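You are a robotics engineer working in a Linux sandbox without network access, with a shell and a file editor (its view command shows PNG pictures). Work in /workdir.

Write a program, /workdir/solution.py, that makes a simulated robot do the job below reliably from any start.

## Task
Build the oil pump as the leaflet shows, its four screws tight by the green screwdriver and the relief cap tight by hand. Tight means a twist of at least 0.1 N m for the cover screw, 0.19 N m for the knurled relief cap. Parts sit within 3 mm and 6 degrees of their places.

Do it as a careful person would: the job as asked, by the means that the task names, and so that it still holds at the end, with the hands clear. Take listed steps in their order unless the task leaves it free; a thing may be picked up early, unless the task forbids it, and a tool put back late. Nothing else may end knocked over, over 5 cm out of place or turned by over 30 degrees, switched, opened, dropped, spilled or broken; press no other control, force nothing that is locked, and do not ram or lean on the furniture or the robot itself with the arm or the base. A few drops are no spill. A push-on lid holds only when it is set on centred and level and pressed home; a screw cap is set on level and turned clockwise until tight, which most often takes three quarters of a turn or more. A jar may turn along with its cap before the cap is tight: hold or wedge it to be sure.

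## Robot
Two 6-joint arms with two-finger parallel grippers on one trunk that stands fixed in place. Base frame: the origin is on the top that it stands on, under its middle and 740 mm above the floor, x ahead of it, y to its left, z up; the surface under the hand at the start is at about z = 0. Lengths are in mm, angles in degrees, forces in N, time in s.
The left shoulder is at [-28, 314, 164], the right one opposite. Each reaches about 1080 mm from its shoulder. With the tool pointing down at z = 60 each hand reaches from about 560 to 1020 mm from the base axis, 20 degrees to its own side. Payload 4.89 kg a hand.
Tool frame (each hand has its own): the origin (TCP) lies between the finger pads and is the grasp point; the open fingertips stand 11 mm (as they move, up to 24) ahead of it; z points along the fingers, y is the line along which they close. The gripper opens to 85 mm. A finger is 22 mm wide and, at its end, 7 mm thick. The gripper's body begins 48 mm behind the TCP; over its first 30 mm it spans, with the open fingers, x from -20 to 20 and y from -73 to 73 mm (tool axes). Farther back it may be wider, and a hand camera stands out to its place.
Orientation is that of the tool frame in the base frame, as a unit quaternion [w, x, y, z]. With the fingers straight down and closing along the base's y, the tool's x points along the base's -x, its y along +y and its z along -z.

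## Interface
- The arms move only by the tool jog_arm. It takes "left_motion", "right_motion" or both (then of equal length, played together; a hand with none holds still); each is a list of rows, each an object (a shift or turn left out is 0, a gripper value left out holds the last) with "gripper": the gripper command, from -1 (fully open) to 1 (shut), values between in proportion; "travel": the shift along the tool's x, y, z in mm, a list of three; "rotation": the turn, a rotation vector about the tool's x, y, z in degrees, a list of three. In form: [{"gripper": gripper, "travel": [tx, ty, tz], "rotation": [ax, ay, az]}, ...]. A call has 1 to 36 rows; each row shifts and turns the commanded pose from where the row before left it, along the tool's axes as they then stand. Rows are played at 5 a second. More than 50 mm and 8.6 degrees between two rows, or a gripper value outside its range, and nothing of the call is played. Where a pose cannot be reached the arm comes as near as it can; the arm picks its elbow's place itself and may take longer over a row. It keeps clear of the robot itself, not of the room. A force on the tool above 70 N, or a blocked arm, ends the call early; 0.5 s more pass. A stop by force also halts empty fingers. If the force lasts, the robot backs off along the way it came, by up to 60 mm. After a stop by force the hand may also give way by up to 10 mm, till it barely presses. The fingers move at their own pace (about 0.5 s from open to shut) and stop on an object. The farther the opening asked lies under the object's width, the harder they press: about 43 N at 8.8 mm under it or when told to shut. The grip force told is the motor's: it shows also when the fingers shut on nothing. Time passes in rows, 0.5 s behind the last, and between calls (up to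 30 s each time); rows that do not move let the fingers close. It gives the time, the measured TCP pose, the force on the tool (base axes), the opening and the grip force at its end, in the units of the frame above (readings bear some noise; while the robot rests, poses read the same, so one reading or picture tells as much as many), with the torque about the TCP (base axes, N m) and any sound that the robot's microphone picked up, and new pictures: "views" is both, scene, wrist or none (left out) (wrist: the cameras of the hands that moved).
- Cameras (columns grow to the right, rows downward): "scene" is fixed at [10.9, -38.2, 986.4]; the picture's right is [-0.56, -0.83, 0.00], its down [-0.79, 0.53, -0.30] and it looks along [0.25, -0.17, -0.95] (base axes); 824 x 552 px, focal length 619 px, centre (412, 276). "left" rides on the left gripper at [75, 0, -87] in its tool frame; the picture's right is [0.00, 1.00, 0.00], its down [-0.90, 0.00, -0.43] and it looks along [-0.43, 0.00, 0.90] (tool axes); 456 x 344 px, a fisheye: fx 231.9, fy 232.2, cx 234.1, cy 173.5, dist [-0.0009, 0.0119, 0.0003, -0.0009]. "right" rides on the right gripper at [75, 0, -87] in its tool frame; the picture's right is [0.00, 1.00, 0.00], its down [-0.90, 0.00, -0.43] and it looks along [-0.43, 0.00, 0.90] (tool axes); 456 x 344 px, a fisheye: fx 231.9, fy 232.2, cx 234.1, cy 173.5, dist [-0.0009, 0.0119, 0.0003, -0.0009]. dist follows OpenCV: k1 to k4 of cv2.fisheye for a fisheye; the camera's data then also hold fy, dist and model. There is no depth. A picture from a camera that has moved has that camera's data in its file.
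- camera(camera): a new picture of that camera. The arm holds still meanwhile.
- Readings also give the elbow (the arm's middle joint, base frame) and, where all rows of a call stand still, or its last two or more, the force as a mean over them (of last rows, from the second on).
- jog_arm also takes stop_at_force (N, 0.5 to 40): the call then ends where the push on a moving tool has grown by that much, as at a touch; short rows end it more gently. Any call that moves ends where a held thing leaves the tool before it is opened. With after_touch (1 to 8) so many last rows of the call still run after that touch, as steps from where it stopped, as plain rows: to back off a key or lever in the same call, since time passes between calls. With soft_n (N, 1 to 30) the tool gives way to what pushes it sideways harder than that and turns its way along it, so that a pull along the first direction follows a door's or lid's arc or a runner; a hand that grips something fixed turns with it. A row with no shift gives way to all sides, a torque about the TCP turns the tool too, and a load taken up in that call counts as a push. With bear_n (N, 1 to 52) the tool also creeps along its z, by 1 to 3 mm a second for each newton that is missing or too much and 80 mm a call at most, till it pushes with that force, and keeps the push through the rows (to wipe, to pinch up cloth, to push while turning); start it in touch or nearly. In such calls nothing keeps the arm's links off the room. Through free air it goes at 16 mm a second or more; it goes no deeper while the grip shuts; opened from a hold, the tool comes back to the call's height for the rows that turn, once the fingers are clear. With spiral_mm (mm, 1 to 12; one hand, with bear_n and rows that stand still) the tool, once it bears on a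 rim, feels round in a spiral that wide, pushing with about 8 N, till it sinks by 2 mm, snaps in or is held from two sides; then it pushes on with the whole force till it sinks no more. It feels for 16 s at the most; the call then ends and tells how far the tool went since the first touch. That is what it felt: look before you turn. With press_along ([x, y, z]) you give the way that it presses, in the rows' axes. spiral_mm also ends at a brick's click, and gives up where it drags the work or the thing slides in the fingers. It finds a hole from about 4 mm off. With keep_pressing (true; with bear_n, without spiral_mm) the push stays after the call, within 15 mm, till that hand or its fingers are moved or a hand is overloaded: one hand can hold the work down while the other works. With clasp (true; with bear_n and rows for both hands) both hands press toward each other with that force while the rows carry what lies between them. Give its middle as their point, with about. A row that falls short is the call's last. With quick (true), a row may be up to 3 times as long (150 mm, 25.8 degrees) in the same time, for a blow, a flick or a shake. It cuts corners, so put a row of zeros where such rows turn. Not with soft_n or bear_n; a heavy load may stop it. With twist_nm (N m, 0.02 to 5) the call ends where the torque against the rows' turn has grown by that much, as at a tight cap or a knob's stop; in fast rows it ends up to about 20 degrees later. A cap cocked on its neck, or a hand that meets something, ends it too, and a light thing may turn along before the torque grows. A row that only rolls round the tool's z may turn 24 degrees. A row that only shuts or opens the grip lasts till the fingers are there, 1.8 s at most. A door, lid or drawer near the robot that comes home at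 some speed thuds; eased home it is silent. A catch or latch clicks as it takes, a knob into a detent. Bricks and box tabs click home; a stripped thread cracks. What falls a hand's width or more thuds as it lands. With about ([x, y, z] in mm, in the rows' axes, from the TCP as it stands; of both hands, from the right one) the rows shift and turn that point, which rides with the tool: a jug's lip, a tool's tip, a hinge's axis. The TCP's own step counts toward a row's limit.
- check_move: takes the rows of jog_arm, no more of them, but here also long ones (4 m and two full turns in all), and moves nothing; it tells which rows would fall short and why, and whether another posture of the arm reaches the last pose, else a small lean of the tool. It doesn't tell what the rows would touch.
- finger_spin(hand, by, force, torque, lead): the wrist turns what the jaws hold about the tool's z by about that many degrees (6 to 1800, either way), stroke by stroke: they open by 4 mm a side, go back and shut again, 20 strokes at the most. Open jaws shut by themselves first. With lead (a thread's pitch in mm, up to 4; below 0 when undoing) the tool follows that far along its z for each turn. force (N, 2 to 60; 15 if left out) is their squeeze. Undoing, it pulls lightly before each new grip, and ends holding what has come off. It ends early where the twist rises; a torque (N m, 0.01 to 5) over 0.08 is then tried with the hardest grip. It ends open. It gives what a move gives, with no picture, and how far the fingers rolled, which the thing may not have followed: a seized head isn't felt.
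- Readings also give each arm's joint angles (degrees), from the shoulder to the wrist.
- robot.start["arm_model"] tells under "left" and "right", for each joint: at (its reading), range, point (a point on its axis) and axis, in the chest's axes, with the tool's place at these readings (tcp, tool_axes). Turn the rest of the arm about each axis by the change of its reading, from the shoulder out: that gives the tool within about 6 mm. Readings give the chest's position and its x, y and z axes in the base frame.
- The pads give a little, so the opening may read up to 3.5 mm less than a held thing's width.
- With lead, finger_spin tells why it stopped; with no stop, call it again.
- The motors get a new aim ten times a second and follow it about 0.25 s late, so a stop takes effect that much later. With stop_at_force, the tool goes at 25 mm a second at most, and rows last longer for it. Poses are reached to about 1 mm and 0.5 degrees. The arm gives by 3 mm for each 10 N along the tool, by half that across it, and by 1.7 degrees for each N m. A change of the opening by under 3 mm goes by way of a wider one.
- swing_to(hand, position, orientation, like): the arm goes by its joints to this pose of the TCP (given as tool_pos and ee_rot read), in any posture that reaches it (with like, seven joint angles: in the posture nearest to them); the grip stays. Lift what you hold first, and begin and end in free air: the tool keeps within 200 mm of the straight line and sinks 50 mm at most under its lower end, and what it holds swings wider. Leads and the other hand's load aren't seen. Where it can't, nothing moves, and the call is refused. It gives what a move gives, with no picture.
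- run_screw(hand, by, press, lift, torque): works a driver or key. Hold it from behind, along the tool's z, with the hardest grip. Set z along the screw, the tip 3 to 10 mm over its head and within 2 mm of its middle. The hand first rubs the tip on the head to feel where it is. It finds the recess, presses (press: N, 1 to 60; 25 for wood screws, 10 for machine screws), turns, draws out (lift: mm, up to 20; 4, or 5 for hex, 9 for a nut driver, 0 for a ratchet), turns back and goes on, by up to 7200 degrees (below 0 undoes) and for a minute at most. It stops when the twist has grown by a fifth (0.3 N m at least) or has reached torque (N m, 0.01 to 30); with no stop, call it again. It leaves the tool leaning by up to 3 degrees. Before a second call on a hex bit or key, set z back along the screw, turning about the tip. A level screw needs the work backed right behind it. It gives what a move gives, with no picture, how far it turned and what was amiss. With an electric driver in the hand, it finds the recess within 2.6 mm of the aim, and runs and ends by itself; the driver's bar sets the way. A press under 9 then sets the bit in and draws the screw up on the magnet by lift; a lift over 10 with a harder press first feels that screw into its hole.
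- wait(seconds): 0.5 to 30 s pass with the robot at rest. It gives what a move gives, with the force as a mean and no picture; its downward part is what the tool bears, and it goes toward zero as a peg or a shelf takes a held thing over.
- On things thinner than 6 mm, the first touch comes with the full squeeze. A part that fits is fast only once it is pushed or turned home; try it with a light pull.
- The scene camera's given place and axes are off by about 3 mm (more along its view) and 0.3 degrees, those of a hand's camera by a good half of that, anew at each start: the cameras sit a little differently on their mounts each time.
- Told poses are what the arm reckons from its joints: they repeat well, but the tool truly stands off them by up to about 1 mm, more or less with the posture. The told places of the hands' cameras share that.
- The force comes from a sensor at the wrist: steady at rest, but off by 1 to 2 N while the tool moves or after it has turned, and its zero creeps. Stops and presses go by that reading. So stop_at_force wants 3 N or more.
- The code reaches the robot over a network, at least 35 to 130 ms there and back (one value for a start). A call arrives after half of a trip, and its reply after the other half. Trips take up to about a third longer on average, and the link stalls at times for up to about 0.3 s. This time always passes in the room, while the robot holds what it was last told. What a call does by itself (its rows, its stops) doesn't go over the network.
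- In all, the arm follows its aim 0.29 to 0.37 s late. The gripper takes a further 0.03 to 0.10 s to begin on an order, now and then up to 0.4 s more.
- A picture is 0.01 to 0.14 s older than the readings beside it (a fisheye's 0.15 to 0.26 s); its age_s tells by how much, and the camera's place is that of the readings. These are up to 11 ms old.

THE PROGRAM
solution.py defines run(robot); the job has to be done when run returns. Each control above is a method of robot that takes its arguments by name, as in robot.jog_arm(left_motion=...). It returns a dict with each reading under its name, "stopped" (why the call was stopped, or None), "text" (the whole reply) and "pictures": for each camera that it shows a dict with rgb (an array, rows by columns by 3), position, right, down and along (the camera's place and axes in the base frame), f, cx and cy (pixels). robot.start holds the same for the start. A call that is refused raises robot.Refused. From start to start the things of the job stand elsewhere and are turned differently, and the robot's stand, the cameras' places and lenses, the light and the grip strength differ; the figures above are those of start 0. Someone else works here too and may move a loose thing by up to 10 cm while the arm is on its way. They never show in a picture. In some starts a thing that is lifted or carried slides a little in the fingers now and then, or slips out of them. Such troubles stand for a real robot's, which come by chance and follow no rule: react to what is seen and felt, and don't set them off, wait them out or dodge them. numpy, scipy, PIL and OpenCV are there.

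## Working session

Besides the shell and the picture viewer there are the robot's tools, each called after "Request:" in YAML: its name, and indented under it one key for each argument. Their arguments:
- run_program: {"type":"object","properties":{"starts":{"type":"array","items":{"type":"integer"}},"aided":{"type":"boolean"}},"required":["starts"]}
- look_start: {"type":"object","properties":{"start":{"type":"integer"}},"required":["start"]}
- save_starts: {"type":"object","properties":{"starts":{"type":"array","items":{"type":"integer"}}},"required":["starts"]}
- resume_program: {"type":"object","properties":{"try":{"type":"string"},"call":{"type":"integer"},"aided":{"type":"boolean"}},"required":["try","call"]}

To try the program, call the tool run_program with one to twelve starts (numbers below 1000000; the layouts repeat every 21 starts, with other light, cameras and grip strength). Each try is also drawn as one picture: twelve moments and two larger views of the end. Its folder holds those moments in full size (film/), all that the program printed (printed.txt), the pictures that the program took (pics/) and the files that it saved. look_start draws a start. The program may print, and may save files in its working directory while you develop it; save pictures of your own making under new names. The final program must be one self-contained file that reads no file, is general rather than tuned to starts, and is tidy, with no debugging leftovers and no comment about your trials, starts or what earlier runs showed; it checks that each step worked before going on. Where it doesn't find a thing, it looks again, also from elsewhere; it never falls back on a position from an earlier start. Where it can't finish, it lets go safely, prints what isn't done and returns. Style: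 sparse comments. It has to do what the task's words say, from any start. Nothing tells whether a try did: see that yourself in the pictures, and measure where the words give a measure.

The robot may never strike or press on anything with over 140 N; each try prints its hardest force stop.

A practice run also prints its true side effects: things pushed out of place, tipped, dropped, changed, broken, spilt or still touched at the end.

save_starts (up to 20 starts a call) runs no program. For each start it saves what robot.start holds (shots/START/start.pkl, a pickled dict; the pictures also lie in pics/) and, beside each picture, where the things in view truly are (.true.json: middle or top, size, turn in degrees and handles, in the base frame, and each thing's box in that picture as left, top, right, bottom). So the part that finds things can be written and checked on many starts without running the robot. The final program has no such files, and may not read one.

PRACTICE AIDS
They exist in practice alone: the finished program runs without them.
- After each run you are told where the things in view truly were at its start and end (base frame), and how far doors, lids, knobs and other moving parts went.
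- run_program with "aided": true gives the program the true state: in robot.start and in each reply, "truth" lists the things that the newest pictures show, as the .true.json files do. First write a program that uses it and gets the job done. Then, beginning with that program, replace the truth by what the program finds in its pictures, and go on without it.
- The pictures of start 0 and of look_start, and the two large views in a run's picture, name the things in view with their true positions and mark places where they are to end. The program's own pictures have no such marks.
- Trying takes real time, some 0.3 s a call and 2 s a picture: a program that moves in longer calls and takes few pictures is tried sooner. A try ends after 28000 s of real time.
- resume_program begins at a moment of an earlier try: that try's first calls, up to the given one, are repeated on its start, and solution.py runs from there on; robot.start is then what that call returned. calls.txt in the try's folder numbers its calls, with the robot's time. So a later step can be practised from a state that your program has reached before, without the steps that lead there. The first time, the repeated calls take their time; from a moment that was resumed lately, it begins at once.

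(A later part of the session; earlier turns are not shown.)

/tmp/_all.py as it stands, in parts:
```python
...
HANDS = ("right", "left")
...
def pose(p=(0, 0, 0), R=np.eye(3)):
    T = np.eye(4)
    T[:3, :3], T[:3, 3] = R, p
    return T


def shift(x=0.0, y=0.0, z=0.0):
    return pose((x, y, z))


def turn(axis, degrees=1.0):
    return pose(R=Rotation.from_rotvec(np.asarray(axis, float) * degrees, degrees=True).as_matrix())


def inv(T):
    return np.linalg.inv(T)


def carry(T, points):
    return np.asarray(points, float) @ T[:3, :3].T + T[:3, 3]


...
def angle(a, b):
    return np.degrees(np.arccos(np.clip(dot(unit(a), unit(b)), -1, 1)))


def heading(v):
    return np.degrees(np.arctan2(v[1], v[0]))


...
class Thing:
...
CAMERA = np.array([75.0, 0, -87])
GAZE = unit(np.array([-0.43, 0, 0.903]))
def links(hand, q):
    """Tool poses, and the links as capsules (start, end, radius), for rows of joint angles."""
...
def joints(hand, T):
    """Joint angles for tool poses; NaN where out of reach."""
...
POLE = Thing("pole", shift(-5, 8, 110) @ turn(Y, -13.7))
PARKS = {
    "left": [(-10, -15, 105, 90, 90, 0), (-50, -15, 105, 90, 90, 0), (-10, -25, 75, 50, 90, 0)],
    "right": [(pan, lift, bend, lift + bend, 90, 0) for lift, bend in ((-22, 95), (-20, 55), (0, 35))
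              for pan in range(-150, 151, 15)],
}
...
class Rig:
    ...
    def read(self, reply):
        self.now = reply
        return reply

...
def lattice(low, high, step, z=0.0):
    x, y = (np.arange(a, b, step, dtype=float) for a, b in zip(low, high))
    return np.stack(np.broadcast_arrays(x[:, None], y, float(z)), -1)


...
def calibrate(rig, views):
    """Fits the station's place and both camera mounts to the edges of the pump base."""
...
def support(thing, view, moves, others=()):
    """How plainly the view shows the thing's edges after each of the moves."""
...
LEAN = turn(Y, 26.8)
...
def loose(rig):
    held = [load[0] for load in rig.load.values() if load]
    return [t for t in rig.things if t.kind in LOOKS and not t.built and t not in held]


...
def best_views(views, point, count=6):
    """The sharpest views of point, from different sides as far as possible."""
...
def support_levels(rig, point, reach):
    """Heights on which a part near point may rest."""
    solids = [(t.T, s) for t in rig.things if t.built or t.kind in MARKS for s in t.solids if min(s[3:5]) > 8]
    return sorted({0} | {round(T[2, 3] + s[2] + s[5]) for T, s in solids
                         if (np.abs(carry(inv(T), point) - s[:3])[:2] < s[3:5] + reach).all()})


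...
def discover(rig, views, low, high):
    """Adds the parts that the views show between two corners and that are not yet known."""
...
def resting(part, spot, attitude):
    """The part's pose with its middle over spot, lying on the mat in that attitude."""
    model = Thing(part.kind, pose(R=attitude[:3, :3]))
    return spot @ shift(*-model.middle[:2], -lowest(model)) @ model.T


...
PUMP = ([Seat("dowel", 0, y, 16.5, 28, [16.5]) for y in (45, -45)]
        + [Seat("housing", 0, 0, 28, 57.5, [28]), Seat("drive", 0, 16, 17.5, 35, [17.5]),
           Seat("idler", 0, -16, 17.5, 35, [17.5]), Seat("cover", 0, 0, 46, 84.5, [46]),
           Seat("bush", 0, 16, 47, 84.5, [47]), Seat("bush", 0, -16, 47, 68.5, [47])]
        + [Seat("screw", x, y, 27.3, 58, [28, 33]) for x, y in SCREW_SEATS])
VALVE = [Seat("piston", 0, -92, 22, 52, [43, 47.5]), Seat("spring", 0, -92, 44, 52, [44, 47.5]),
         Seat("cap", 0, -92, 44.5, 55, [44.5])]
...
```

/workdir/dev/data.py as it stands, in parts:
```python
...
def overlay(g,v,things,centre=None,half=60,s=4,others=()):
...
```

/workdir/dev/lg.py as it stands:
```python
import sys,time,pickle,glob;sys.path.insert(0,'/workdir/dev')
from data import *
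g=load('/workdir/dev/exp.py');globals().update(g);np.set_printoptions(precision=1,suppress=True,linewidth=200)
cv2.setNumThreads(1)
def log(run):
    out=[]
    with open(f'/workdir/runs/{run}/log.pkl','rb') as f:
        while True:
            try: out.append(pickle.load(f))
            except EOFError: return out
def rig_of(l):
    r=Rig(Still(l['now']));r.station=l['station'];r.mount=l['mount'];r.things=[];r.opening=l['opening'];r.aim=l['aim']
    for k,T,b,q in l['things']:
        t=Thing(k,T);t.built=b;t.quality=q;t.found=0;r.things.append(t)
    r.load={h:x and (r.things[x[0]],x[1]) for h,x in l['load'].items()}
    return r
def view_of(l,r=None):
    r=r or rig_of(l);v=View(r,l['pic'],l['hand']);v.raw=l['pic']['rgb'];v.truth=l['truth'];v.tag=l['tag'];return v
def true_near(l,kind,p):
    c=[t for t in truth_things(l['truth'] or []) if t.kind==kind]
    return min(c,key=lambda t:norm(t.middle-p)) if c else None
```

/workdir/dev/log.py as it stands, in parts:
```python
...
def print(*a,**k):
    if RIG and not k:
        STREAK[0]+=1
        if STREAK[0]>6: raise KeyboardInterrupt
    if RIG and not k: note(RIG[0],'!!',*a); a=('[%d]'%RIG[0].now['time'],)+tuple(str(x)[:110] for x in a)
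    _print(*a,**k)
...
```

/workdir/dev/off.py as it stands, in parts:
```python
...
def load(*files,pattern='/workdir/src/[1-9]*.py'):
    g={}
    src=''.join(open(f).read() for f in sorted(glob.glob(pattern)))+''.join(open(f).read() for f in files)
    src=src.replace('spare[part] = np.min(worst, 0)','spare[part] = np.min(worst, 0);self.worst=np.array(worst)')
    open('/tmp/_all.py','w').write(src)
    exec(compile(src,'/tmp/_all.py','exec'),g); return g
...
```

View /tmp/o41.png

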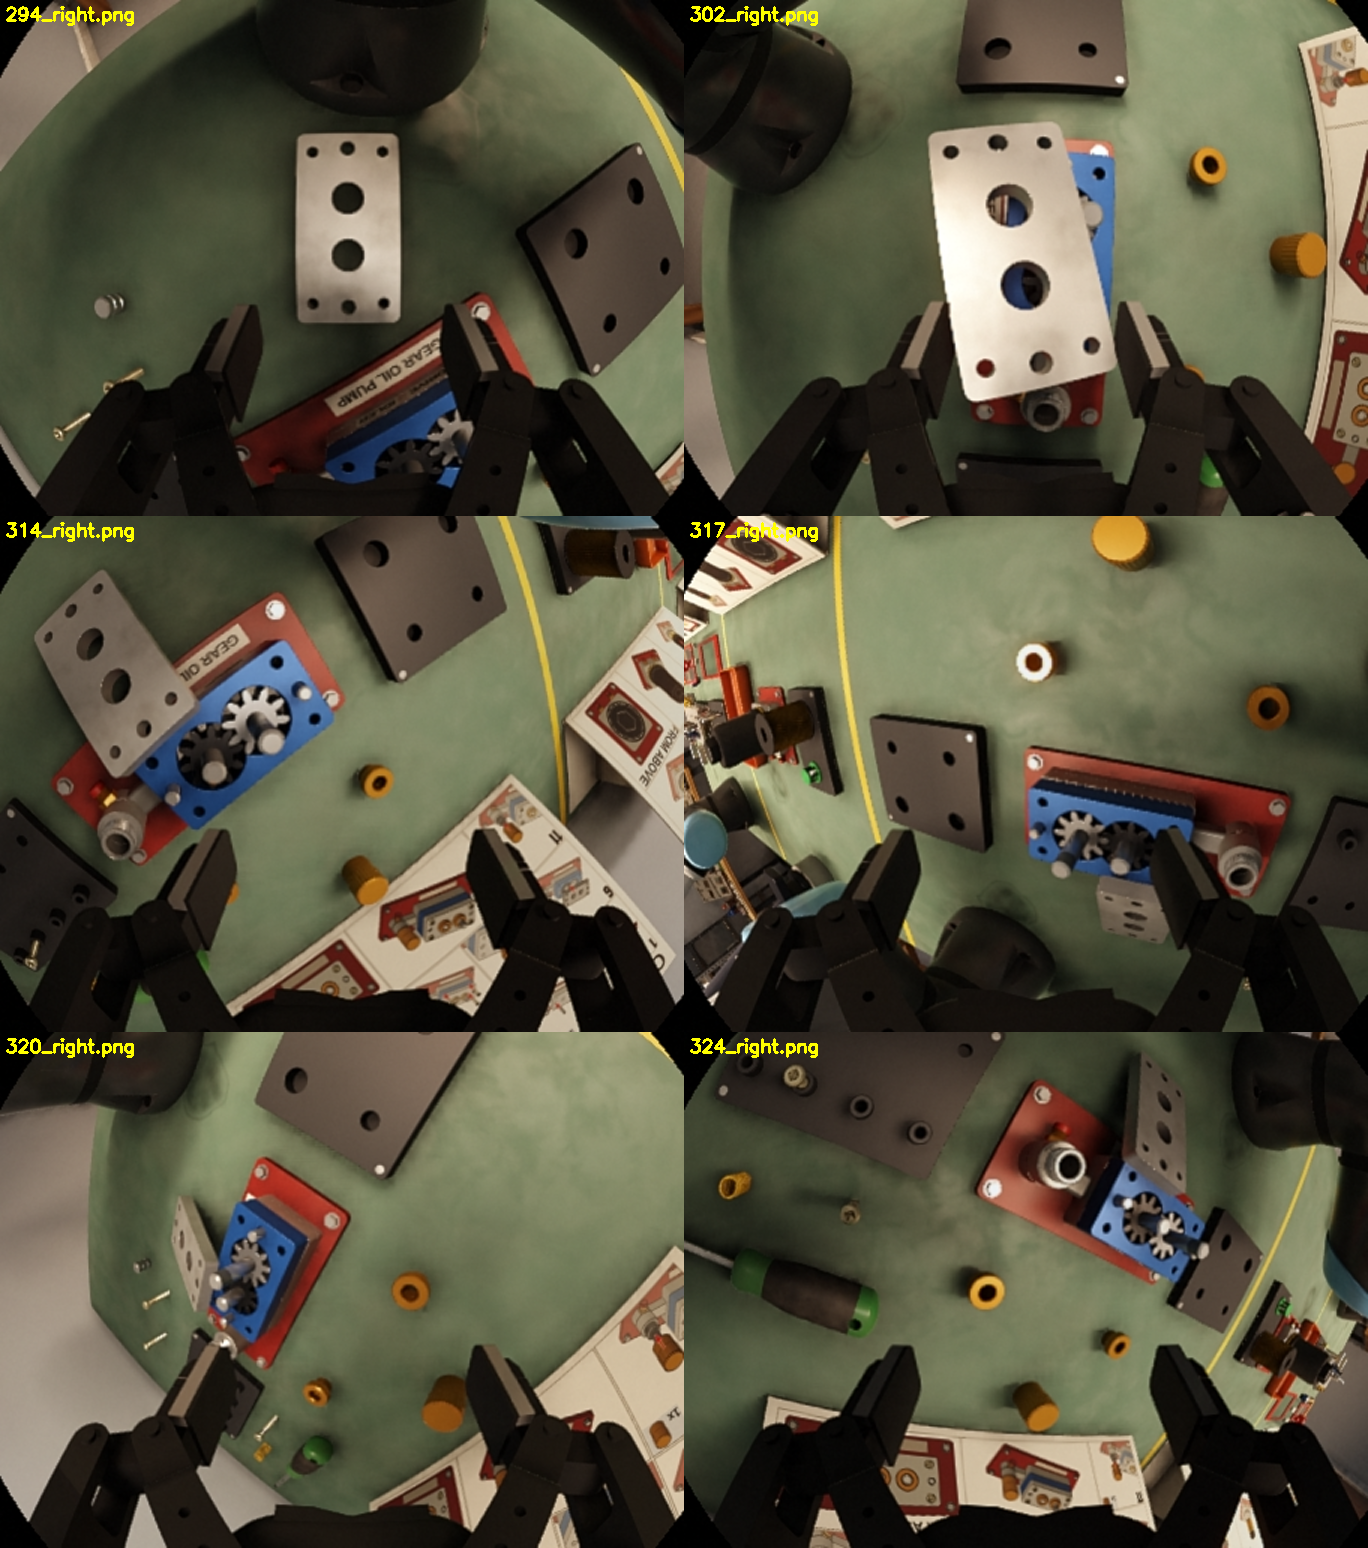

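View /tmp/o47.png

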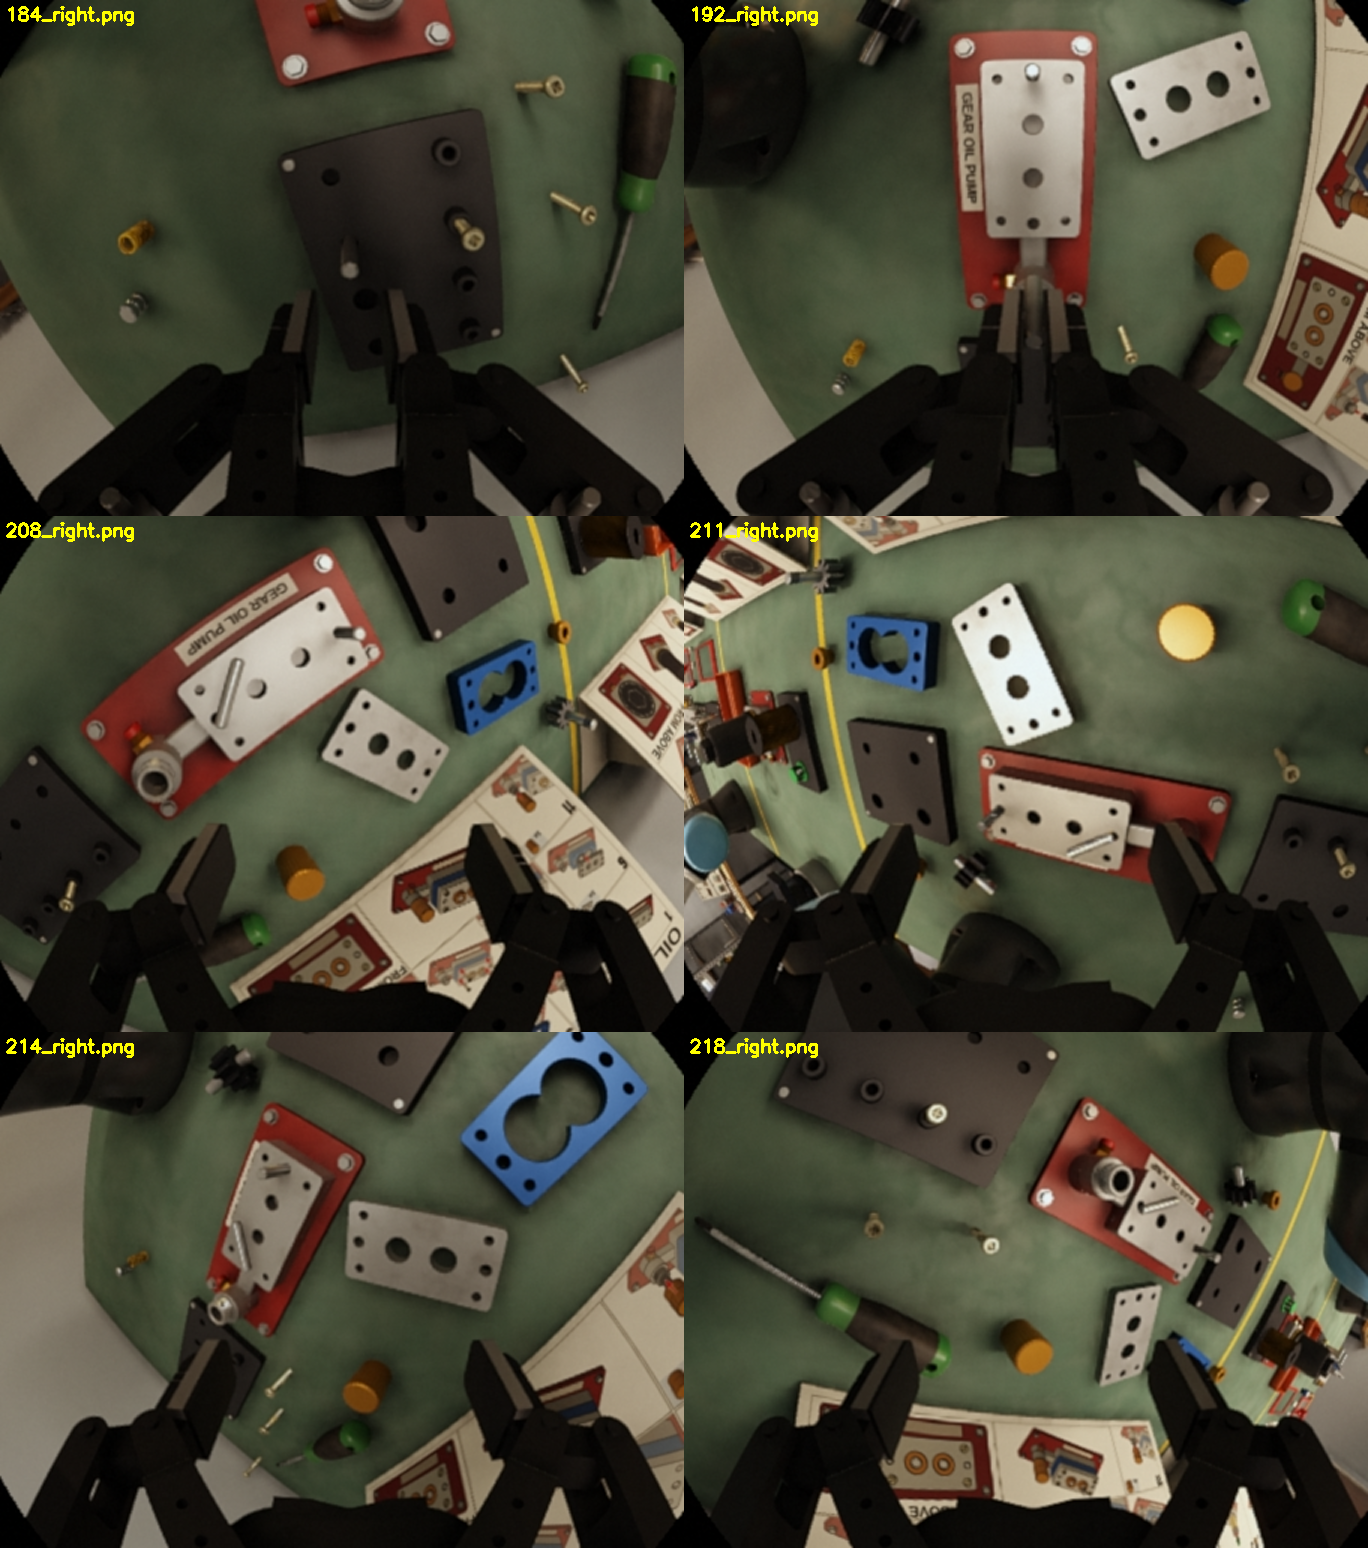

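View /tmp/o50.png

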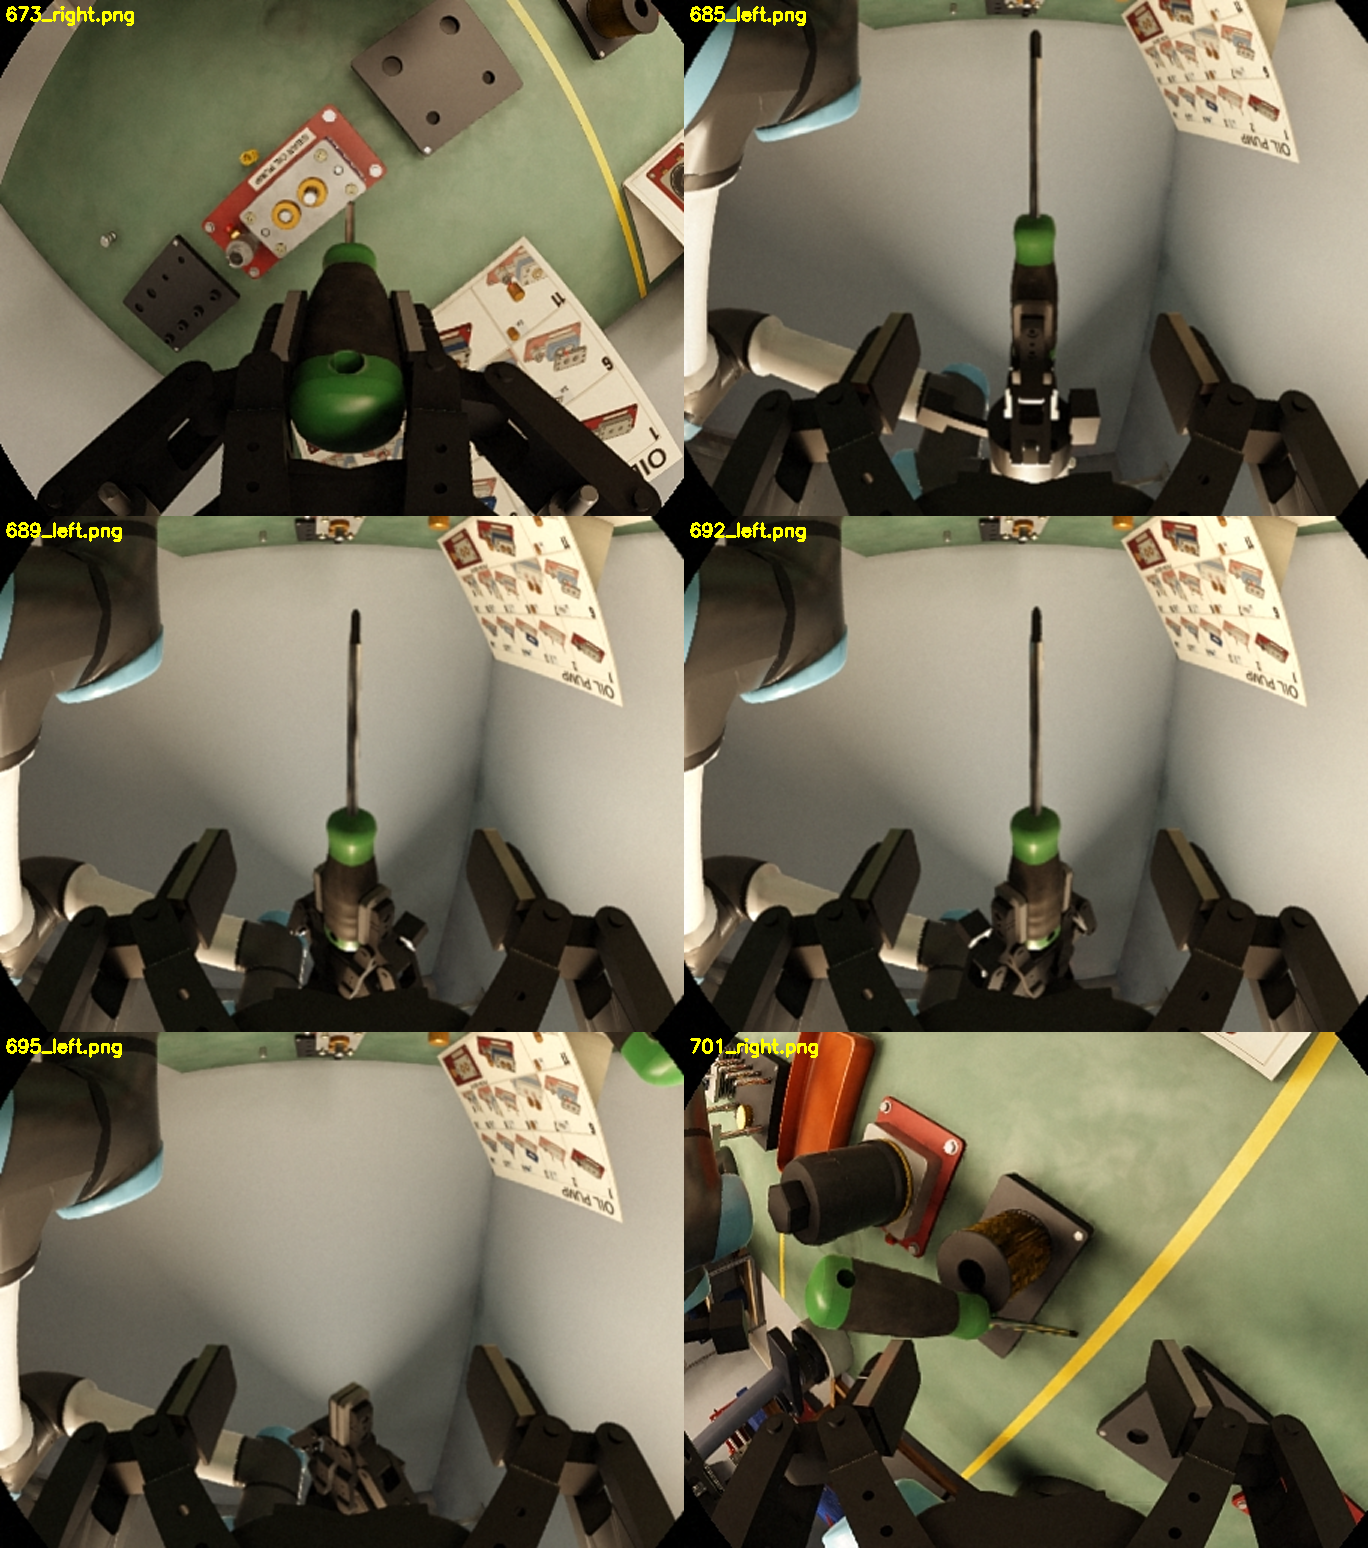

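```bash
cd /workdir; grep -A4 -E "^Wed" /tmp/top.txt | awk '/^Wed/{printf "\n%s ",$4} /python|process/{printf "%s:%s ",$12,$9}' | awk 'NR%3==0' | head -40; grep -h "END real\|survey" runs/031_*/trace.txt | cut -c1-120
```

```text
15:33:16 python3.13:68.9 python3.13:9.8 
15:39:16 python3.13:15.9 python3.13:15.9 
15:45:17 python3.13:83.5 python3.13:23.2 
15:51:18 python3.13:49.2 python3.13:4.9 
15:57:19 python3.13:9.8 process_a+:4.9 
16:03:20 python3.13:39.5 
16:09:20 process_a+:0.0 
16:15:21 python3.13:4.9 python3.13:4.9 
16:21:22 process_a+:0.0 
16:27:22 python3.13:4.9 process_a+:0.0 
[217 p36 c127] survey [ 300.8 -187.6   -0.3] extra {} missing {} real 475
[2105 p119 c845] END real 2393
[230 p37 c126] survey [ 299.8 -488.    -0.7] extra {} missing {} real 505
[2000 p106 c764] END real 2414
[214 p37 c123] survey [ 299.7 -186.9   -0.3] extra {} missing {} real 482
[2418 p134 c944] END real 2903
[224 p38 c126] survey [ 299.4 -487.7   -0.4] extra {} missing {} real 529
[2180 p129 c887] END real 2569
[210 p37 c123] survey [ 300.1 -186.5   -0.9] extra {} missing {} real 422
[2018 p106 c765] END real 2316
[220 p37 c126] survey [ 299.9 -188.4   -0.9] extra {} missing {} real 508
[2463 p134 c931] END real 2826
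[209 p37 c123] survey [ 299.6 -587.2   -0.6] extra {} missing {} real 510
[2623 p158 c1093] END real 3205
[206 p35 c118] survey [ 300.8 -187.5   -0.8] extra {} missing {} real 501
[2223 p120 c855] END real 2558
[212 p35 c120] survey [ 299.7 -187.9   -0.5] extra {} missing {} real 469
[2491 p148 c1022] END real 2927
[213 p38 c124] survey [ 250.3 -586.3   -0.2] extra {} missing {} real 466
[2093 p121 c852] END real 2412
[228 p38 c127] survey [ 250.7 -436.2   -0.8] extra {} missing {} real 480
[2079 p100 c729] END real 2517
[215 p35 c125] survey [ 299.4 -186.7   -0.7] extra {} missing {} real 481
[2233 p120 c871] END real 2572
```

```bash
cd /workdir; cat dev/data.py | head -80; cat /tmp/t3.py /tmp/t4.py; sed -n 1,60p dev/t_plan.py; export OMP_NUM_THREADS=1; python3 - <<'E'
exec(open('/workdir/dev/lg.py').read())
L=log('031_start29')
for t in L[45]['truth'][:6]: print(t)
E
```

```text
import pickle,sys,numpy as np
sys.path.insert(0,'/workdir/dev')
from sheet import *
from off import *
SETS={12:'020_start12',0:'021_start0',4:'021_start4',14:'021_start14',16:'021_start16',18:'021_start18',19:'021_start19'}
def data(n): return pickle.load(open(f'/workdir/runs/{SETS[n]}/data.pkl','rb'))
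class Still:
    def __init__(s,now): s.start=now
def views_of(g,d,sel=lambda l:True,mount=None):
    out=[]
    for l in d['log']:
        if not sel(l): continue
        r=g['Rig'](Still(l['now']))
        if mount: r.mount=mount
        v=g['View'](r,l['pic'],l['hand']); v.raw=l["pic"]["rgb"]; v.tag=l['tag']; v.truth=l['truth']; v.now=l['now']; out.append(v)
    return out
ST={12:(300,-387),0:(300,-187),4:(300,-487),14:(250,-587),16:(250,-487),18:(250,-437),19:(300,-187)}
def overlay(g,v,things,centre=None,half=60,s=4,others=()):
    c=v.project(np.array(centre if centre is not None else things[0].middle));x0,y0=np.round(c).astype(int)-half
    M=np.array([[s,0,(-x0+.5)*s-.5],[0,s,(-y0+.5)*s-.5]],float)
    im=cv2.warpAffine(bright(v.raw),M,(2*half*s,2*half*s),flags=cv2.INTER_CUBIC)
    for t in things:
        p,_=g['edges'](t,v.eye,others)
        for u in v.project(p)@M[:,:2].T+M[:,2]:
            cv2.circle(im,(int(round(u[0])),int(round(u[1]))),0 if s<3 else 1,(255,0,255),-1)
    return im
import sys;sys.path.insert(0,'/workdir/dev')
from lg import *
def test(L,sel):
    r=rig_of(L[sel[-1]]);ls=[L[i] for i in sel]
    nxt=rig_of(L[min(sel[-1]+1,len(L)-1)]);r.station=nxt.station;r.mount=nxt.mount;r.things=[t for t in fixed(nxt) if not t.built]+[t for t in r.things if t.built]
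    vs=[view_of(l) for l in ls]
    for v in vs: v.T=v.told@r.mount[v.hand]
    om=g['missing'];pass
    t0=time.time();discover(r,vs,*(MAT_CORNERS+r.station[:2,3]));g['missing']=om
    C=collections.Counter(t.kind for t in r.things if t.kind in COUNTS)
    print('  extra',dict(C-collections.Counter(COUNTS)),'missing',dict(collections.Counter(COUNTS)-C),'%.0fs'%(time.time()-t0))
    tr=[t for l in ls for t in truth_things(l['truth'] or [])]
    for t in loose(r):
        d=min([norm(t.middle-u.middle) for u in tr if u.kind==t.kind],default=999)
        if d>5: print('   WRONG',t.kind,carry(inv(r.station),t.middle),int(angle(t.axis,Z)),'%.2f'%t.quality,int(d))
for run in sys.argv[1:]:
    L=log(run);groups=[]
    for i,l in enumerate(L):
        if 'survey' in l['tag']:
            if groups and groups[-1][-1]==i-1: groups[-1].append(i)
            else: groups.append([i])
    for sel in groups[:1]:
        print(run,sel[0],len(sel));test(L,sel)
import sys;sys.path.insert(0,'/workdir/dev')
from lg import *
L=log(sys.argv[1]);sel=list(range(int(sys.argv[2]),int(sys.argv[3])));kind=sys.argv[4]
r=rig_of(L[sel[-1]]);ls=[L[i] for i in sel]
nxt=rig_of(L[min(sel[-1]+1,len(L)-1)]);r.station=nxt.station;r.mount=nxt.mount;r.things=nxt.things
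vs=[view_of(l) for l in ls]
for v in vs: v.T=v.told@r.mount[v.hand]
tr=[t for l in ls for t in l['truth'] or [] if NAMES.get(t['name'])==kind] if 0 else [t for l in ls for t in l['truth'] or [] if kind in t['name']]
print(tr[-1],carry(inv(r.station),tr[-1]['centre']))
c=np.array(tr[-1]['centre'],float)
om=g['match'];op=g['polish'];C=[]
def m(rig,views,k,centre,reach,turns,levels,others):
    p=om(rig,views,k,centre,reach,turns,levels,others)
    if reach>6 and p.quality>.1: print('  ',k,len(views),levels,carry(inv(r.station),p.middle),int(angle(p.axis,Z)),int(heading(p.axis)),'%.0f %.2f'%(p.score,p.quality),'gap %.1f low %.1f'%(gap_to(p,fixed(r)),lowest(p)))
    return p
def po(*a):
    p=op(*a);C.append((p,a[1]));print('POL',p.kind,carry(inv(r.station),p.middle),int(angle(p.axis,Z)),int(heading(p.axis)),'%.0f %.2f'%(p.score,p.quality),'gap %.1f low %.1f'%(gap_to(p,fixed(r)),lowest(p)));return p
g['match']=m;g['polish']=po
n=len(r.things);discover(r,vs,c[:2]-(110 if "driver" in kind else 45),c[:2]+(110 if "driver" in kind else 45))
if C:
    p,near=C[0];ims=[overlay(g,v,[p],half=60,s=4) for v in near];ims+=[ims[0]*0]*(6-len(ims))
    cv2.imwrite('/tmp/o.png',np.vstack([np.hstack(ims[:3]),np.hstack(ims[3:6])])[...,::-1])
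if len(sys.argv)>5:
    r.load={h:None for h in HANDS}
    seat=next(s for s in PUMP+VALVE if s.kind==kind)
    t=time.time();m,direct=next_move(r,seat);print(m.part.kind,m.hand,m.cost,m.width,m.opening,angle(m.grip[:3,2],-Z),direct,time.time()-t, (m.part.T@m.hold@m.grip)[:3,2:].T)
import sys;sys.path.insert(0,'/workdir/dev')
from vt import *
A={**{n:(300,-187) for n in (0,1,3,6,7,9,10,11,13,15,19)},**{n:(300,-487) for n in(2,4,5,17)},8:(300,-587),**ST}
SEQ=[('dowel',(0,45,16.5),16.5),('dowel',(0,-45,16.5),16.5),('housing',(0,0,28),30),('drive',(0,16,17.5),17.5),('idler',(0,-16,17.5),17.5),('cover',(0,0,46),47.5),('bush',(0,16,47),47),('bush',(0,-16,47),47)]+[('screw',(*xy,27.3),28) for xy in SCREW_SEATS]+[('piston',(0,-92,22),46),('spring',(0,-92,44),44),('cap',(0,-92,44.5),44.5)]
def scene(n):
    f=Fake(n);r=Rig(f);r.station=shift(*A[n])
    r.things+=[Thing(k,r.station) for k in('base','gear rack','pin rack','neighbour')]
    L=LEAF.get(n,(321,-20));r.things+=[Thing('leaflet',r.station@shift(L[0]-96.5,L[1])@LEAN),Thing('leaflet',r.station@shift(227.5,525)@LEAN)]
    if n in SETS: r.things+=[Thing(k,shift(*(A[n]-cal[n][0][:2,3]))@T) for k,T in pickle.load(open(f'/workdir/v/found{n}.pkl','rb'))]
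    else:
        r.things+=truth_things(f.start['truth'])
        if not any(t.kind=='driver' for t in r.things): r.things.append(Thing('driver',r.station@shift(140,-340,3)@turn(Z,90)@turn(Y,86.5)))
    return r
if __name__=='__main__':
  for n in map(int,sys.argv[1:]):
    r=scene(n);out=[];t0=time.time()
    for kind,xyz,rel in SEQ:
        c=[t for t in loose(r) if t.kind==kind]
        if not c: continue
        ms=[(plan_move(r,t,[r.station@shift(*xyz[:2],rel)]),t) for t in c]
        m,t=min(ms,key=lambda m:m[0].cost if m[0] else 999)
        if m is None or m.cost>2.6 : out.append('%s%s %s'%(kind,'' if upright(t) else '(%d)'%angle(t.axis,Z),'NONE' if m is None else '%s c%.1f w%d/%d p%d'%(m.hand[0],m.cost,m.width,m.opening,angle(m.place[1][:3,2],-Z))))
        t.T=r.station@shift(*xyz);t.built=True
    print(n,round(time.time()-t0),out,flush=True)
{'name': 'dowel pin', 'centre': [300.0, -543.0, 37.0], 'size': [8.0, 8.0, 41.0], 'yaw': -60.0, 'tilt': 0, 'foot_top_z': [16.0, 57.0]}
{'name': 'dowel pin', 'centre': [300.0, -633.0, 37.0], 'size': [8.0, 8.0, 41.0], 'yaw': -76.0, 'tilt': 0, 'foot_top_z': [16.0, 57.0]}
{'name': 'gear housing', 'centre': [300.0, -588.0, 37.0], 'size': [108.0, 58.0, 18.0], 'yaw': 90.0, 'tilt': 0, 'foot_top_z': [28.0, 46.0]}
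{'name': 'long-shafted drive gear', 'centre': [300.0, -572.0, 51.0], 'size': [38.0, 37.0, 67.0], 'yaw': -12.0, 'tilt': 0, 'foot_top_z': [17.0, 84.0]}
{'name': 'black idler gear', 'centre': [354.0, -661.0, 26.0], 'size': [38.0, 37.0, 51.0], 'yaw': 152.0, 'tilt': 0, 'foot_top_z': [0.0, 51.0]}
{'name': 'pump cover', 'centre': [413.0, -544.0, 6.0], 'size': [108.0, 58.0, 12.0], 'yaw': -100.0, 'tilt': 0, 'foot_top_z': [0.0, 12.0]}
```

```bash
cd /workdir; cat > dev/clean.py <<'E'
"""rebuild views from the pics of a clean run"""
exec(open('/workdir/dev/lg.py').read())
import json,os
CAMT=pose(CAMERA,np.column_stack([Y,np.cross(GAZE,Y),GAZE]))
def clean_log(run,station):
    fs=sorted(glob.glob(f'/workdir/runs/{run}/pics/*_*.png'),key=lambda f:int(os.path.basename(f).split('_')[0]))
    out=[];state={h:links(h,PARKS[h][0])[0][0] for h in HANDS}
    for f in fs:
        n,h=os.path.basename(f)[:-4].split('_')
        if int(n)==0: continue
        pic=json.load(open(f[:-3]+'json'));pic['rgb']=cv2.imread(f)[...,::-1].copy()
        R=Rotation.from_matrix(np.column_stack([pic[k] for k in('right','down','along')])).as_matrix()
        state={**{h:links(h,PARKS[h][0] if h=='left' else PARKS[h][3])[0][0] for h in HANDS},h:pose(pic['position'],R)@inv(CAMT)}
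        now={'time':0}
        for s in HANDS:
            T=state[s];x,y,z,w=Rotation.from_matrix(T[:3,:3]).as_quat()
            now.update({s+'_ee_rot':[w,x,y,z],s+'_tool_pos':T[:3,3],s+'_finger_gap':85,s+'_joint angles':np.insert(np.nan_to_num(joints(s,T)[0]),2,0)})
        out.append(dict(n=int(n),pic=pic,hand=h,now=now,truth=None,tag='',station=shift(*station),mount={s:pose() for s in HANDS},opening={},aim={},things=[],load=dict.fromkeys(HANDS)))
    r=rig_of(out[0]);vs=[view_of(l) for l in out[:8]];calibrate(r,vs)
    things=[('trunk',pose()),('pole',POLE.T)]+[(k,r.station) for k in('base','gear rack','pin rack','neighbour')]+[('leaflet',r.station@shift(*at)@LEAN) for at in((228,-10),(227.5,525))]
    for l in out: l.update(station=r.station,mount=r.mount,things=[(k,T,False,0) for k,T in things])
    return out
def build(r,n):
    for s in (PUMP+VALVE)[:n]:
        t=Thing(s.kind,r.station@shift(s.x,s.y,s.z));t.built=True;r.things.append(t)
def sheet_of(vs,things,centre=None,half=60,s=4):
    ims=[overlay(g,v,things,centre,half=half,s=s) for v in vs[:6]];ims+=[ims[0]*0]*(6-len(ims))
    cv2.imwrite('/tmp/o.png',np.vstack([np.hstack(ims[:3]),np.hstack(ims[3:6])])[...,::-1])
CASES={41:('032_start41',(300,-537),5,(314,360),'cover'),47:('032_start47',(300,-487),1,(208,240),'dowel'),50:('032_start50',(300,-587),12,(701,740),'driver')}
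def case(n,span=None):
    run,st,nb,sp,kind=CASES[n];span=span or sp
    f=f'/tmp/clean{n}.pkl'
    if not os.path.exists(f): pickle.dump(clean_log(run,st),open(f,'wb'))
    L=[l for l in pickle.load(open(f,'rb')) if span[0]<=l['n']<span[1]]
    r=rig_of(L[-1]);build(r,nb)
    return r,[view_of(l) for l in L],kind
E
cat > /tmp/c1.py <<'E'
exec(open('/workdir/dev/clean.py').read())
for n in map(int,sys.argv[1:]):
    r,vs,kind=case(n);print(n,len(vs),r.station[:3,3])
    c=r.station[:2,3]+([0,330] if n==50 else 0)
    t=time.time();discover(r,vs,c-155,c+155)
    for p in loose(r): print('  ',p.kind,p.middle,int(angle(p.axis,Z)),'%.2f'%p.quality)
    print(time.time()-t)
    ps=[p for p in loose(r) if p.kind==kind]
    if ps: sheet_of(best_views(vs,ps[0].middle),ps,half=80,s=3)
E
export OMP_NUM_THREADS=1; python3 /tmp/c1.py 41 47 50
```

```text
41 14 [ 300.2 -536.8   -0.1]
   driver [ 436.7 -789.9   11.8] 86 0.65
   piston [ 220.4 -577.    11. ] 0 0.90
   bush [ 405.3 -474.4   10. ] 0 0.56
   bush [ 396.2 -624.    10. ] 0 0.76
14.756185293197632
47 10 [ 300.1 -487.    -0.1]
   driver [ 449.2 -718.5   11.5] 84 0.54
   cover [ 407.7 -443.3    6. ] 0 0.80
   cap [ 439.2 -562.1   19. ] 0 0.81
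   housing [ 423.1 -316.5    9. ] 0 0.85
   idler [ 208.2 -402.2   18.6] 89 0.64
   screw [ 373.5 -634.2   20. ] 0 0.57
13.722954034805298
50 13 [ 299.8 -588.     0. ]
1.4077517986297607
```

```bash
cd /workdir; cat > /tmp/c2.py <<'E'
exec(open('/workdir/dev/clean.py').read())
def on_top(rig,views,kind):
    level=support_levels(rig,rig.station[:3,3],0)[-1]
    hub=rig.station@shift(z=level)
    near=best_views(views,hub[:3,3],8)
    spots=carry(pose(R=hub[:3,:3]),lattice((-30,-55),(30.1,55.1),1.5).reshape(-1,3))
    moves=np.array([pose(p) for p in spots]);res=[]
    for T in [pose()]+[turn(Z,a)@turn(Y,90) for a in range(0,180,7)]:
        part=Thing(kind,pose());part.T=shift(z=level)@resting(part,hub@shift(z=-level),T)
        S=np.array([support(part,v,moves) for v in near]);s=S.mean(0)
        i=s.argmax();res.append((s[i],int(heading(T[:3,2])),int(angle(T[:3,2],Z)),spots[i],S[:,i]*100,moves[i]@part.T))
    res.sort(key=lambda r:-r[0]);return res,near
for n,span,kinds in ((47,None,('dowel','piston')),(47,(240,360),('dowel',)),(47,(1,160),('dowel','piston')),(41,(1,150),('dowel','piston')),(50,(704,860),('dowel','piston'))):
  r,vs,kind=case(n,span)
  for kind in kinds:
    t=time.time();res,near=on_top(r,vs,kind);print(n,span,kind,len(near),time.time()-t)
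    for x in res[:3]+res[8:9]:print('   %.3f'%x[0],*x[1:5])
    if n==47 and span is None and kind=='dowel': sheet_of(near,[Thing(kind,res[0][-1])],half=40,s=6)
E
export OMP_NUM_THREADS=1; python3 /tmp/c2.py
```

```text
47 None dowel 5 12.040756225585938
   0.238 126 89 [-10.5 -31.    0. ] [33.2 20.4 14.4 27.1 23.7]
   0.229 133 89 [ -9. -31.   0.] [29.7 18.3 23.2 21.9 21.5]
   0.177 140 89 [-10.5 -32.5   0. ] [16.7 14.4 20.5 15.  22. ]
   0.123 84 89 [ 24. -19.   0.] [18.7 12.  16.5  7.3  6.9]
47 None piston 5 12.766063213348389
   0.136 0 0 [-0. 17. -0.] [12.3 18.5 13.5  7.9 15.9]
   0.102 91 89 [ 22.5 -41.5   0. ] [11.1 16.9  7.1 21.3 -5.3]
   0.098 126 89 [-21.  -35.5   0. ] [15.5 11.4 10.1  3.   9.1]
   0.077 140 89 [ -6.  -11.5   0. ] [ 6.2 13.8 12.8  4.6  1.3]
47 (240, 360) dowel 8 27.806370973587036
   0.237 133 89 [ -7.5 -29.5   0. ] [27.4 21.5 24.8 17.  34.2 10.5 27.8 26.5]
   0.237 126 89 [ -7.5 -29.5   0. ] [29.4 21.8 19.4 12.9 31.  19.5 30.9 24.3]
   0.171 91 89 [30.  15.5 -0. ] [10.2 23.7 31.8 22.1 13.6  8.4 12.3 14.6]
   0.123 0 0 [-0. 44. -0.] [ 0.  14.3 22.  12.4 21.9 15.3 12.2  0. ]
47 (1, 160) dowel 8 22.744961261749268
   0.175 91 89 [-25.5   0.5  -0. ] [18.2  8.8 22.3 21.2 13.  16.9 20.3 19.5]
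   0.160 0 89 [-9.  51.5 -0. ] [ 4.9 19.4 17.8 19.2 15.8 14.  15.7 21.4]
   0.135 175 89 [ 6.  51.5 -0. ] [ 9.4 21.7 13.  12.  13.2 12.5 17.7  8.6]
   0.105 13 89 [-9.  54.5 -0. ] [ 7.4  7.9 11.2 13.5  7.5  8.7 13.6 14.4]
47 (1, 160) piston 8 26.158974409103394
   0.161 0 0 [  0. -16.   0.] [14.  16.  18.4 15.8 17.  16.8 16.7 14.4]
   0.110 91 89 [-22.5 -34.    0. ] [ 3.9 12.7 12.4 16.3  2.4  5.6 18.  16.6]
   0.091 0 89 [-6.  45.5 -0. ] [24.1  1.7  5.1  1.5  5.1 24.8 -2.4 12.7]
   0.069 77 89 [18.  36.5 -0. ] [ 5.1  1.8  9.2  8.   5.6  9.4  5.7 10.4]
41 (1, 150) dowel 8 26.74718928337097
   0.117 91 89 [-25.5 -14.5  -0. ] [33.   0.8 13.   8.  20.1 -2.5  4.7 16.6]
   0.088 84 89 [-24.   -2.5  -0. ] [13.4  0.9 16.4  9.9  8.8 -2.3  8.1 15.5]
   0.077 98 89 [-27.    3.5  -0. ] [18.9  3.1  8.   5.4 16.9  0.7  2.5  5.8]
   0.050 63 89 [-30.    9.5  -0. ] [ 5.8  0.8 13.5  3.6  5.1  0.4  0.9  9.6]
41 (1, 150) piston 8 26.346404314041138
   0.089 91 89 [-22.5  -8.5  -0. ] [13.5  2.6 12.2  9.4 10.6  1.3 10.9 10.7]
   0.075 84 89 [-26.9 -37.   -0. ] [ 3.1  9.8  8.1 -4.1 15.8 15.4  3.   8.8]
   0.066 0 89 [ -1.4 -53.5   0. ] [14.8  2.9 12.9 15.2 -0.3 10.3 -5.3  2.6]
   0.046 13 89 [ 1.4 44.  -0. ] [12.2  9.3 -4.   7.5  0.3  3.7  0.1  7.5]
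50 (704, 860) dowel 8 22.588775396347046
   0.151 91 89 [25.5 -1.   0. ] [13.5 22.6 21.2 11.7  0.  19.5  9.8 22.8]
   0.102 84 89 [27. 26. -0.] [ 1.6  8.6 13.7 18.6  0.  15.   5.  19. ]
   0.098 98 89 [-21.  -26.5   0. ] [ 4.8  6.9 15.5  6.5  3.4 14.6 10.7 15.9]
   0.078 112 89 [-12. -34.   0.] [12.1  9.9  5.6  5.8  9.6 11.   6.4  2. ]
50 (704, 860) piston 8 21.351265907287598
   0.137 147 89 [  3.  -17.5   0. ] [ 8.4 12.5 15.9 13.6 22.2 11.4  8.7 17.2]
   0.129 7 89 [  1.5 -16.    0. ] [10.2 18.8 14.4  7.7 17.6 12.9 10.  11.3]
   0.128 140 89 [  3.  -17.5   0. ] [ 9.3 13.6 12.9 15.9 20.3  8.6  7.8 13.6]
   0.120 161 89 [  1.5 -16.    0. ] [ 9.2 17.1 14.1  6.3 14.5 14.3  8.2 12.4]
```

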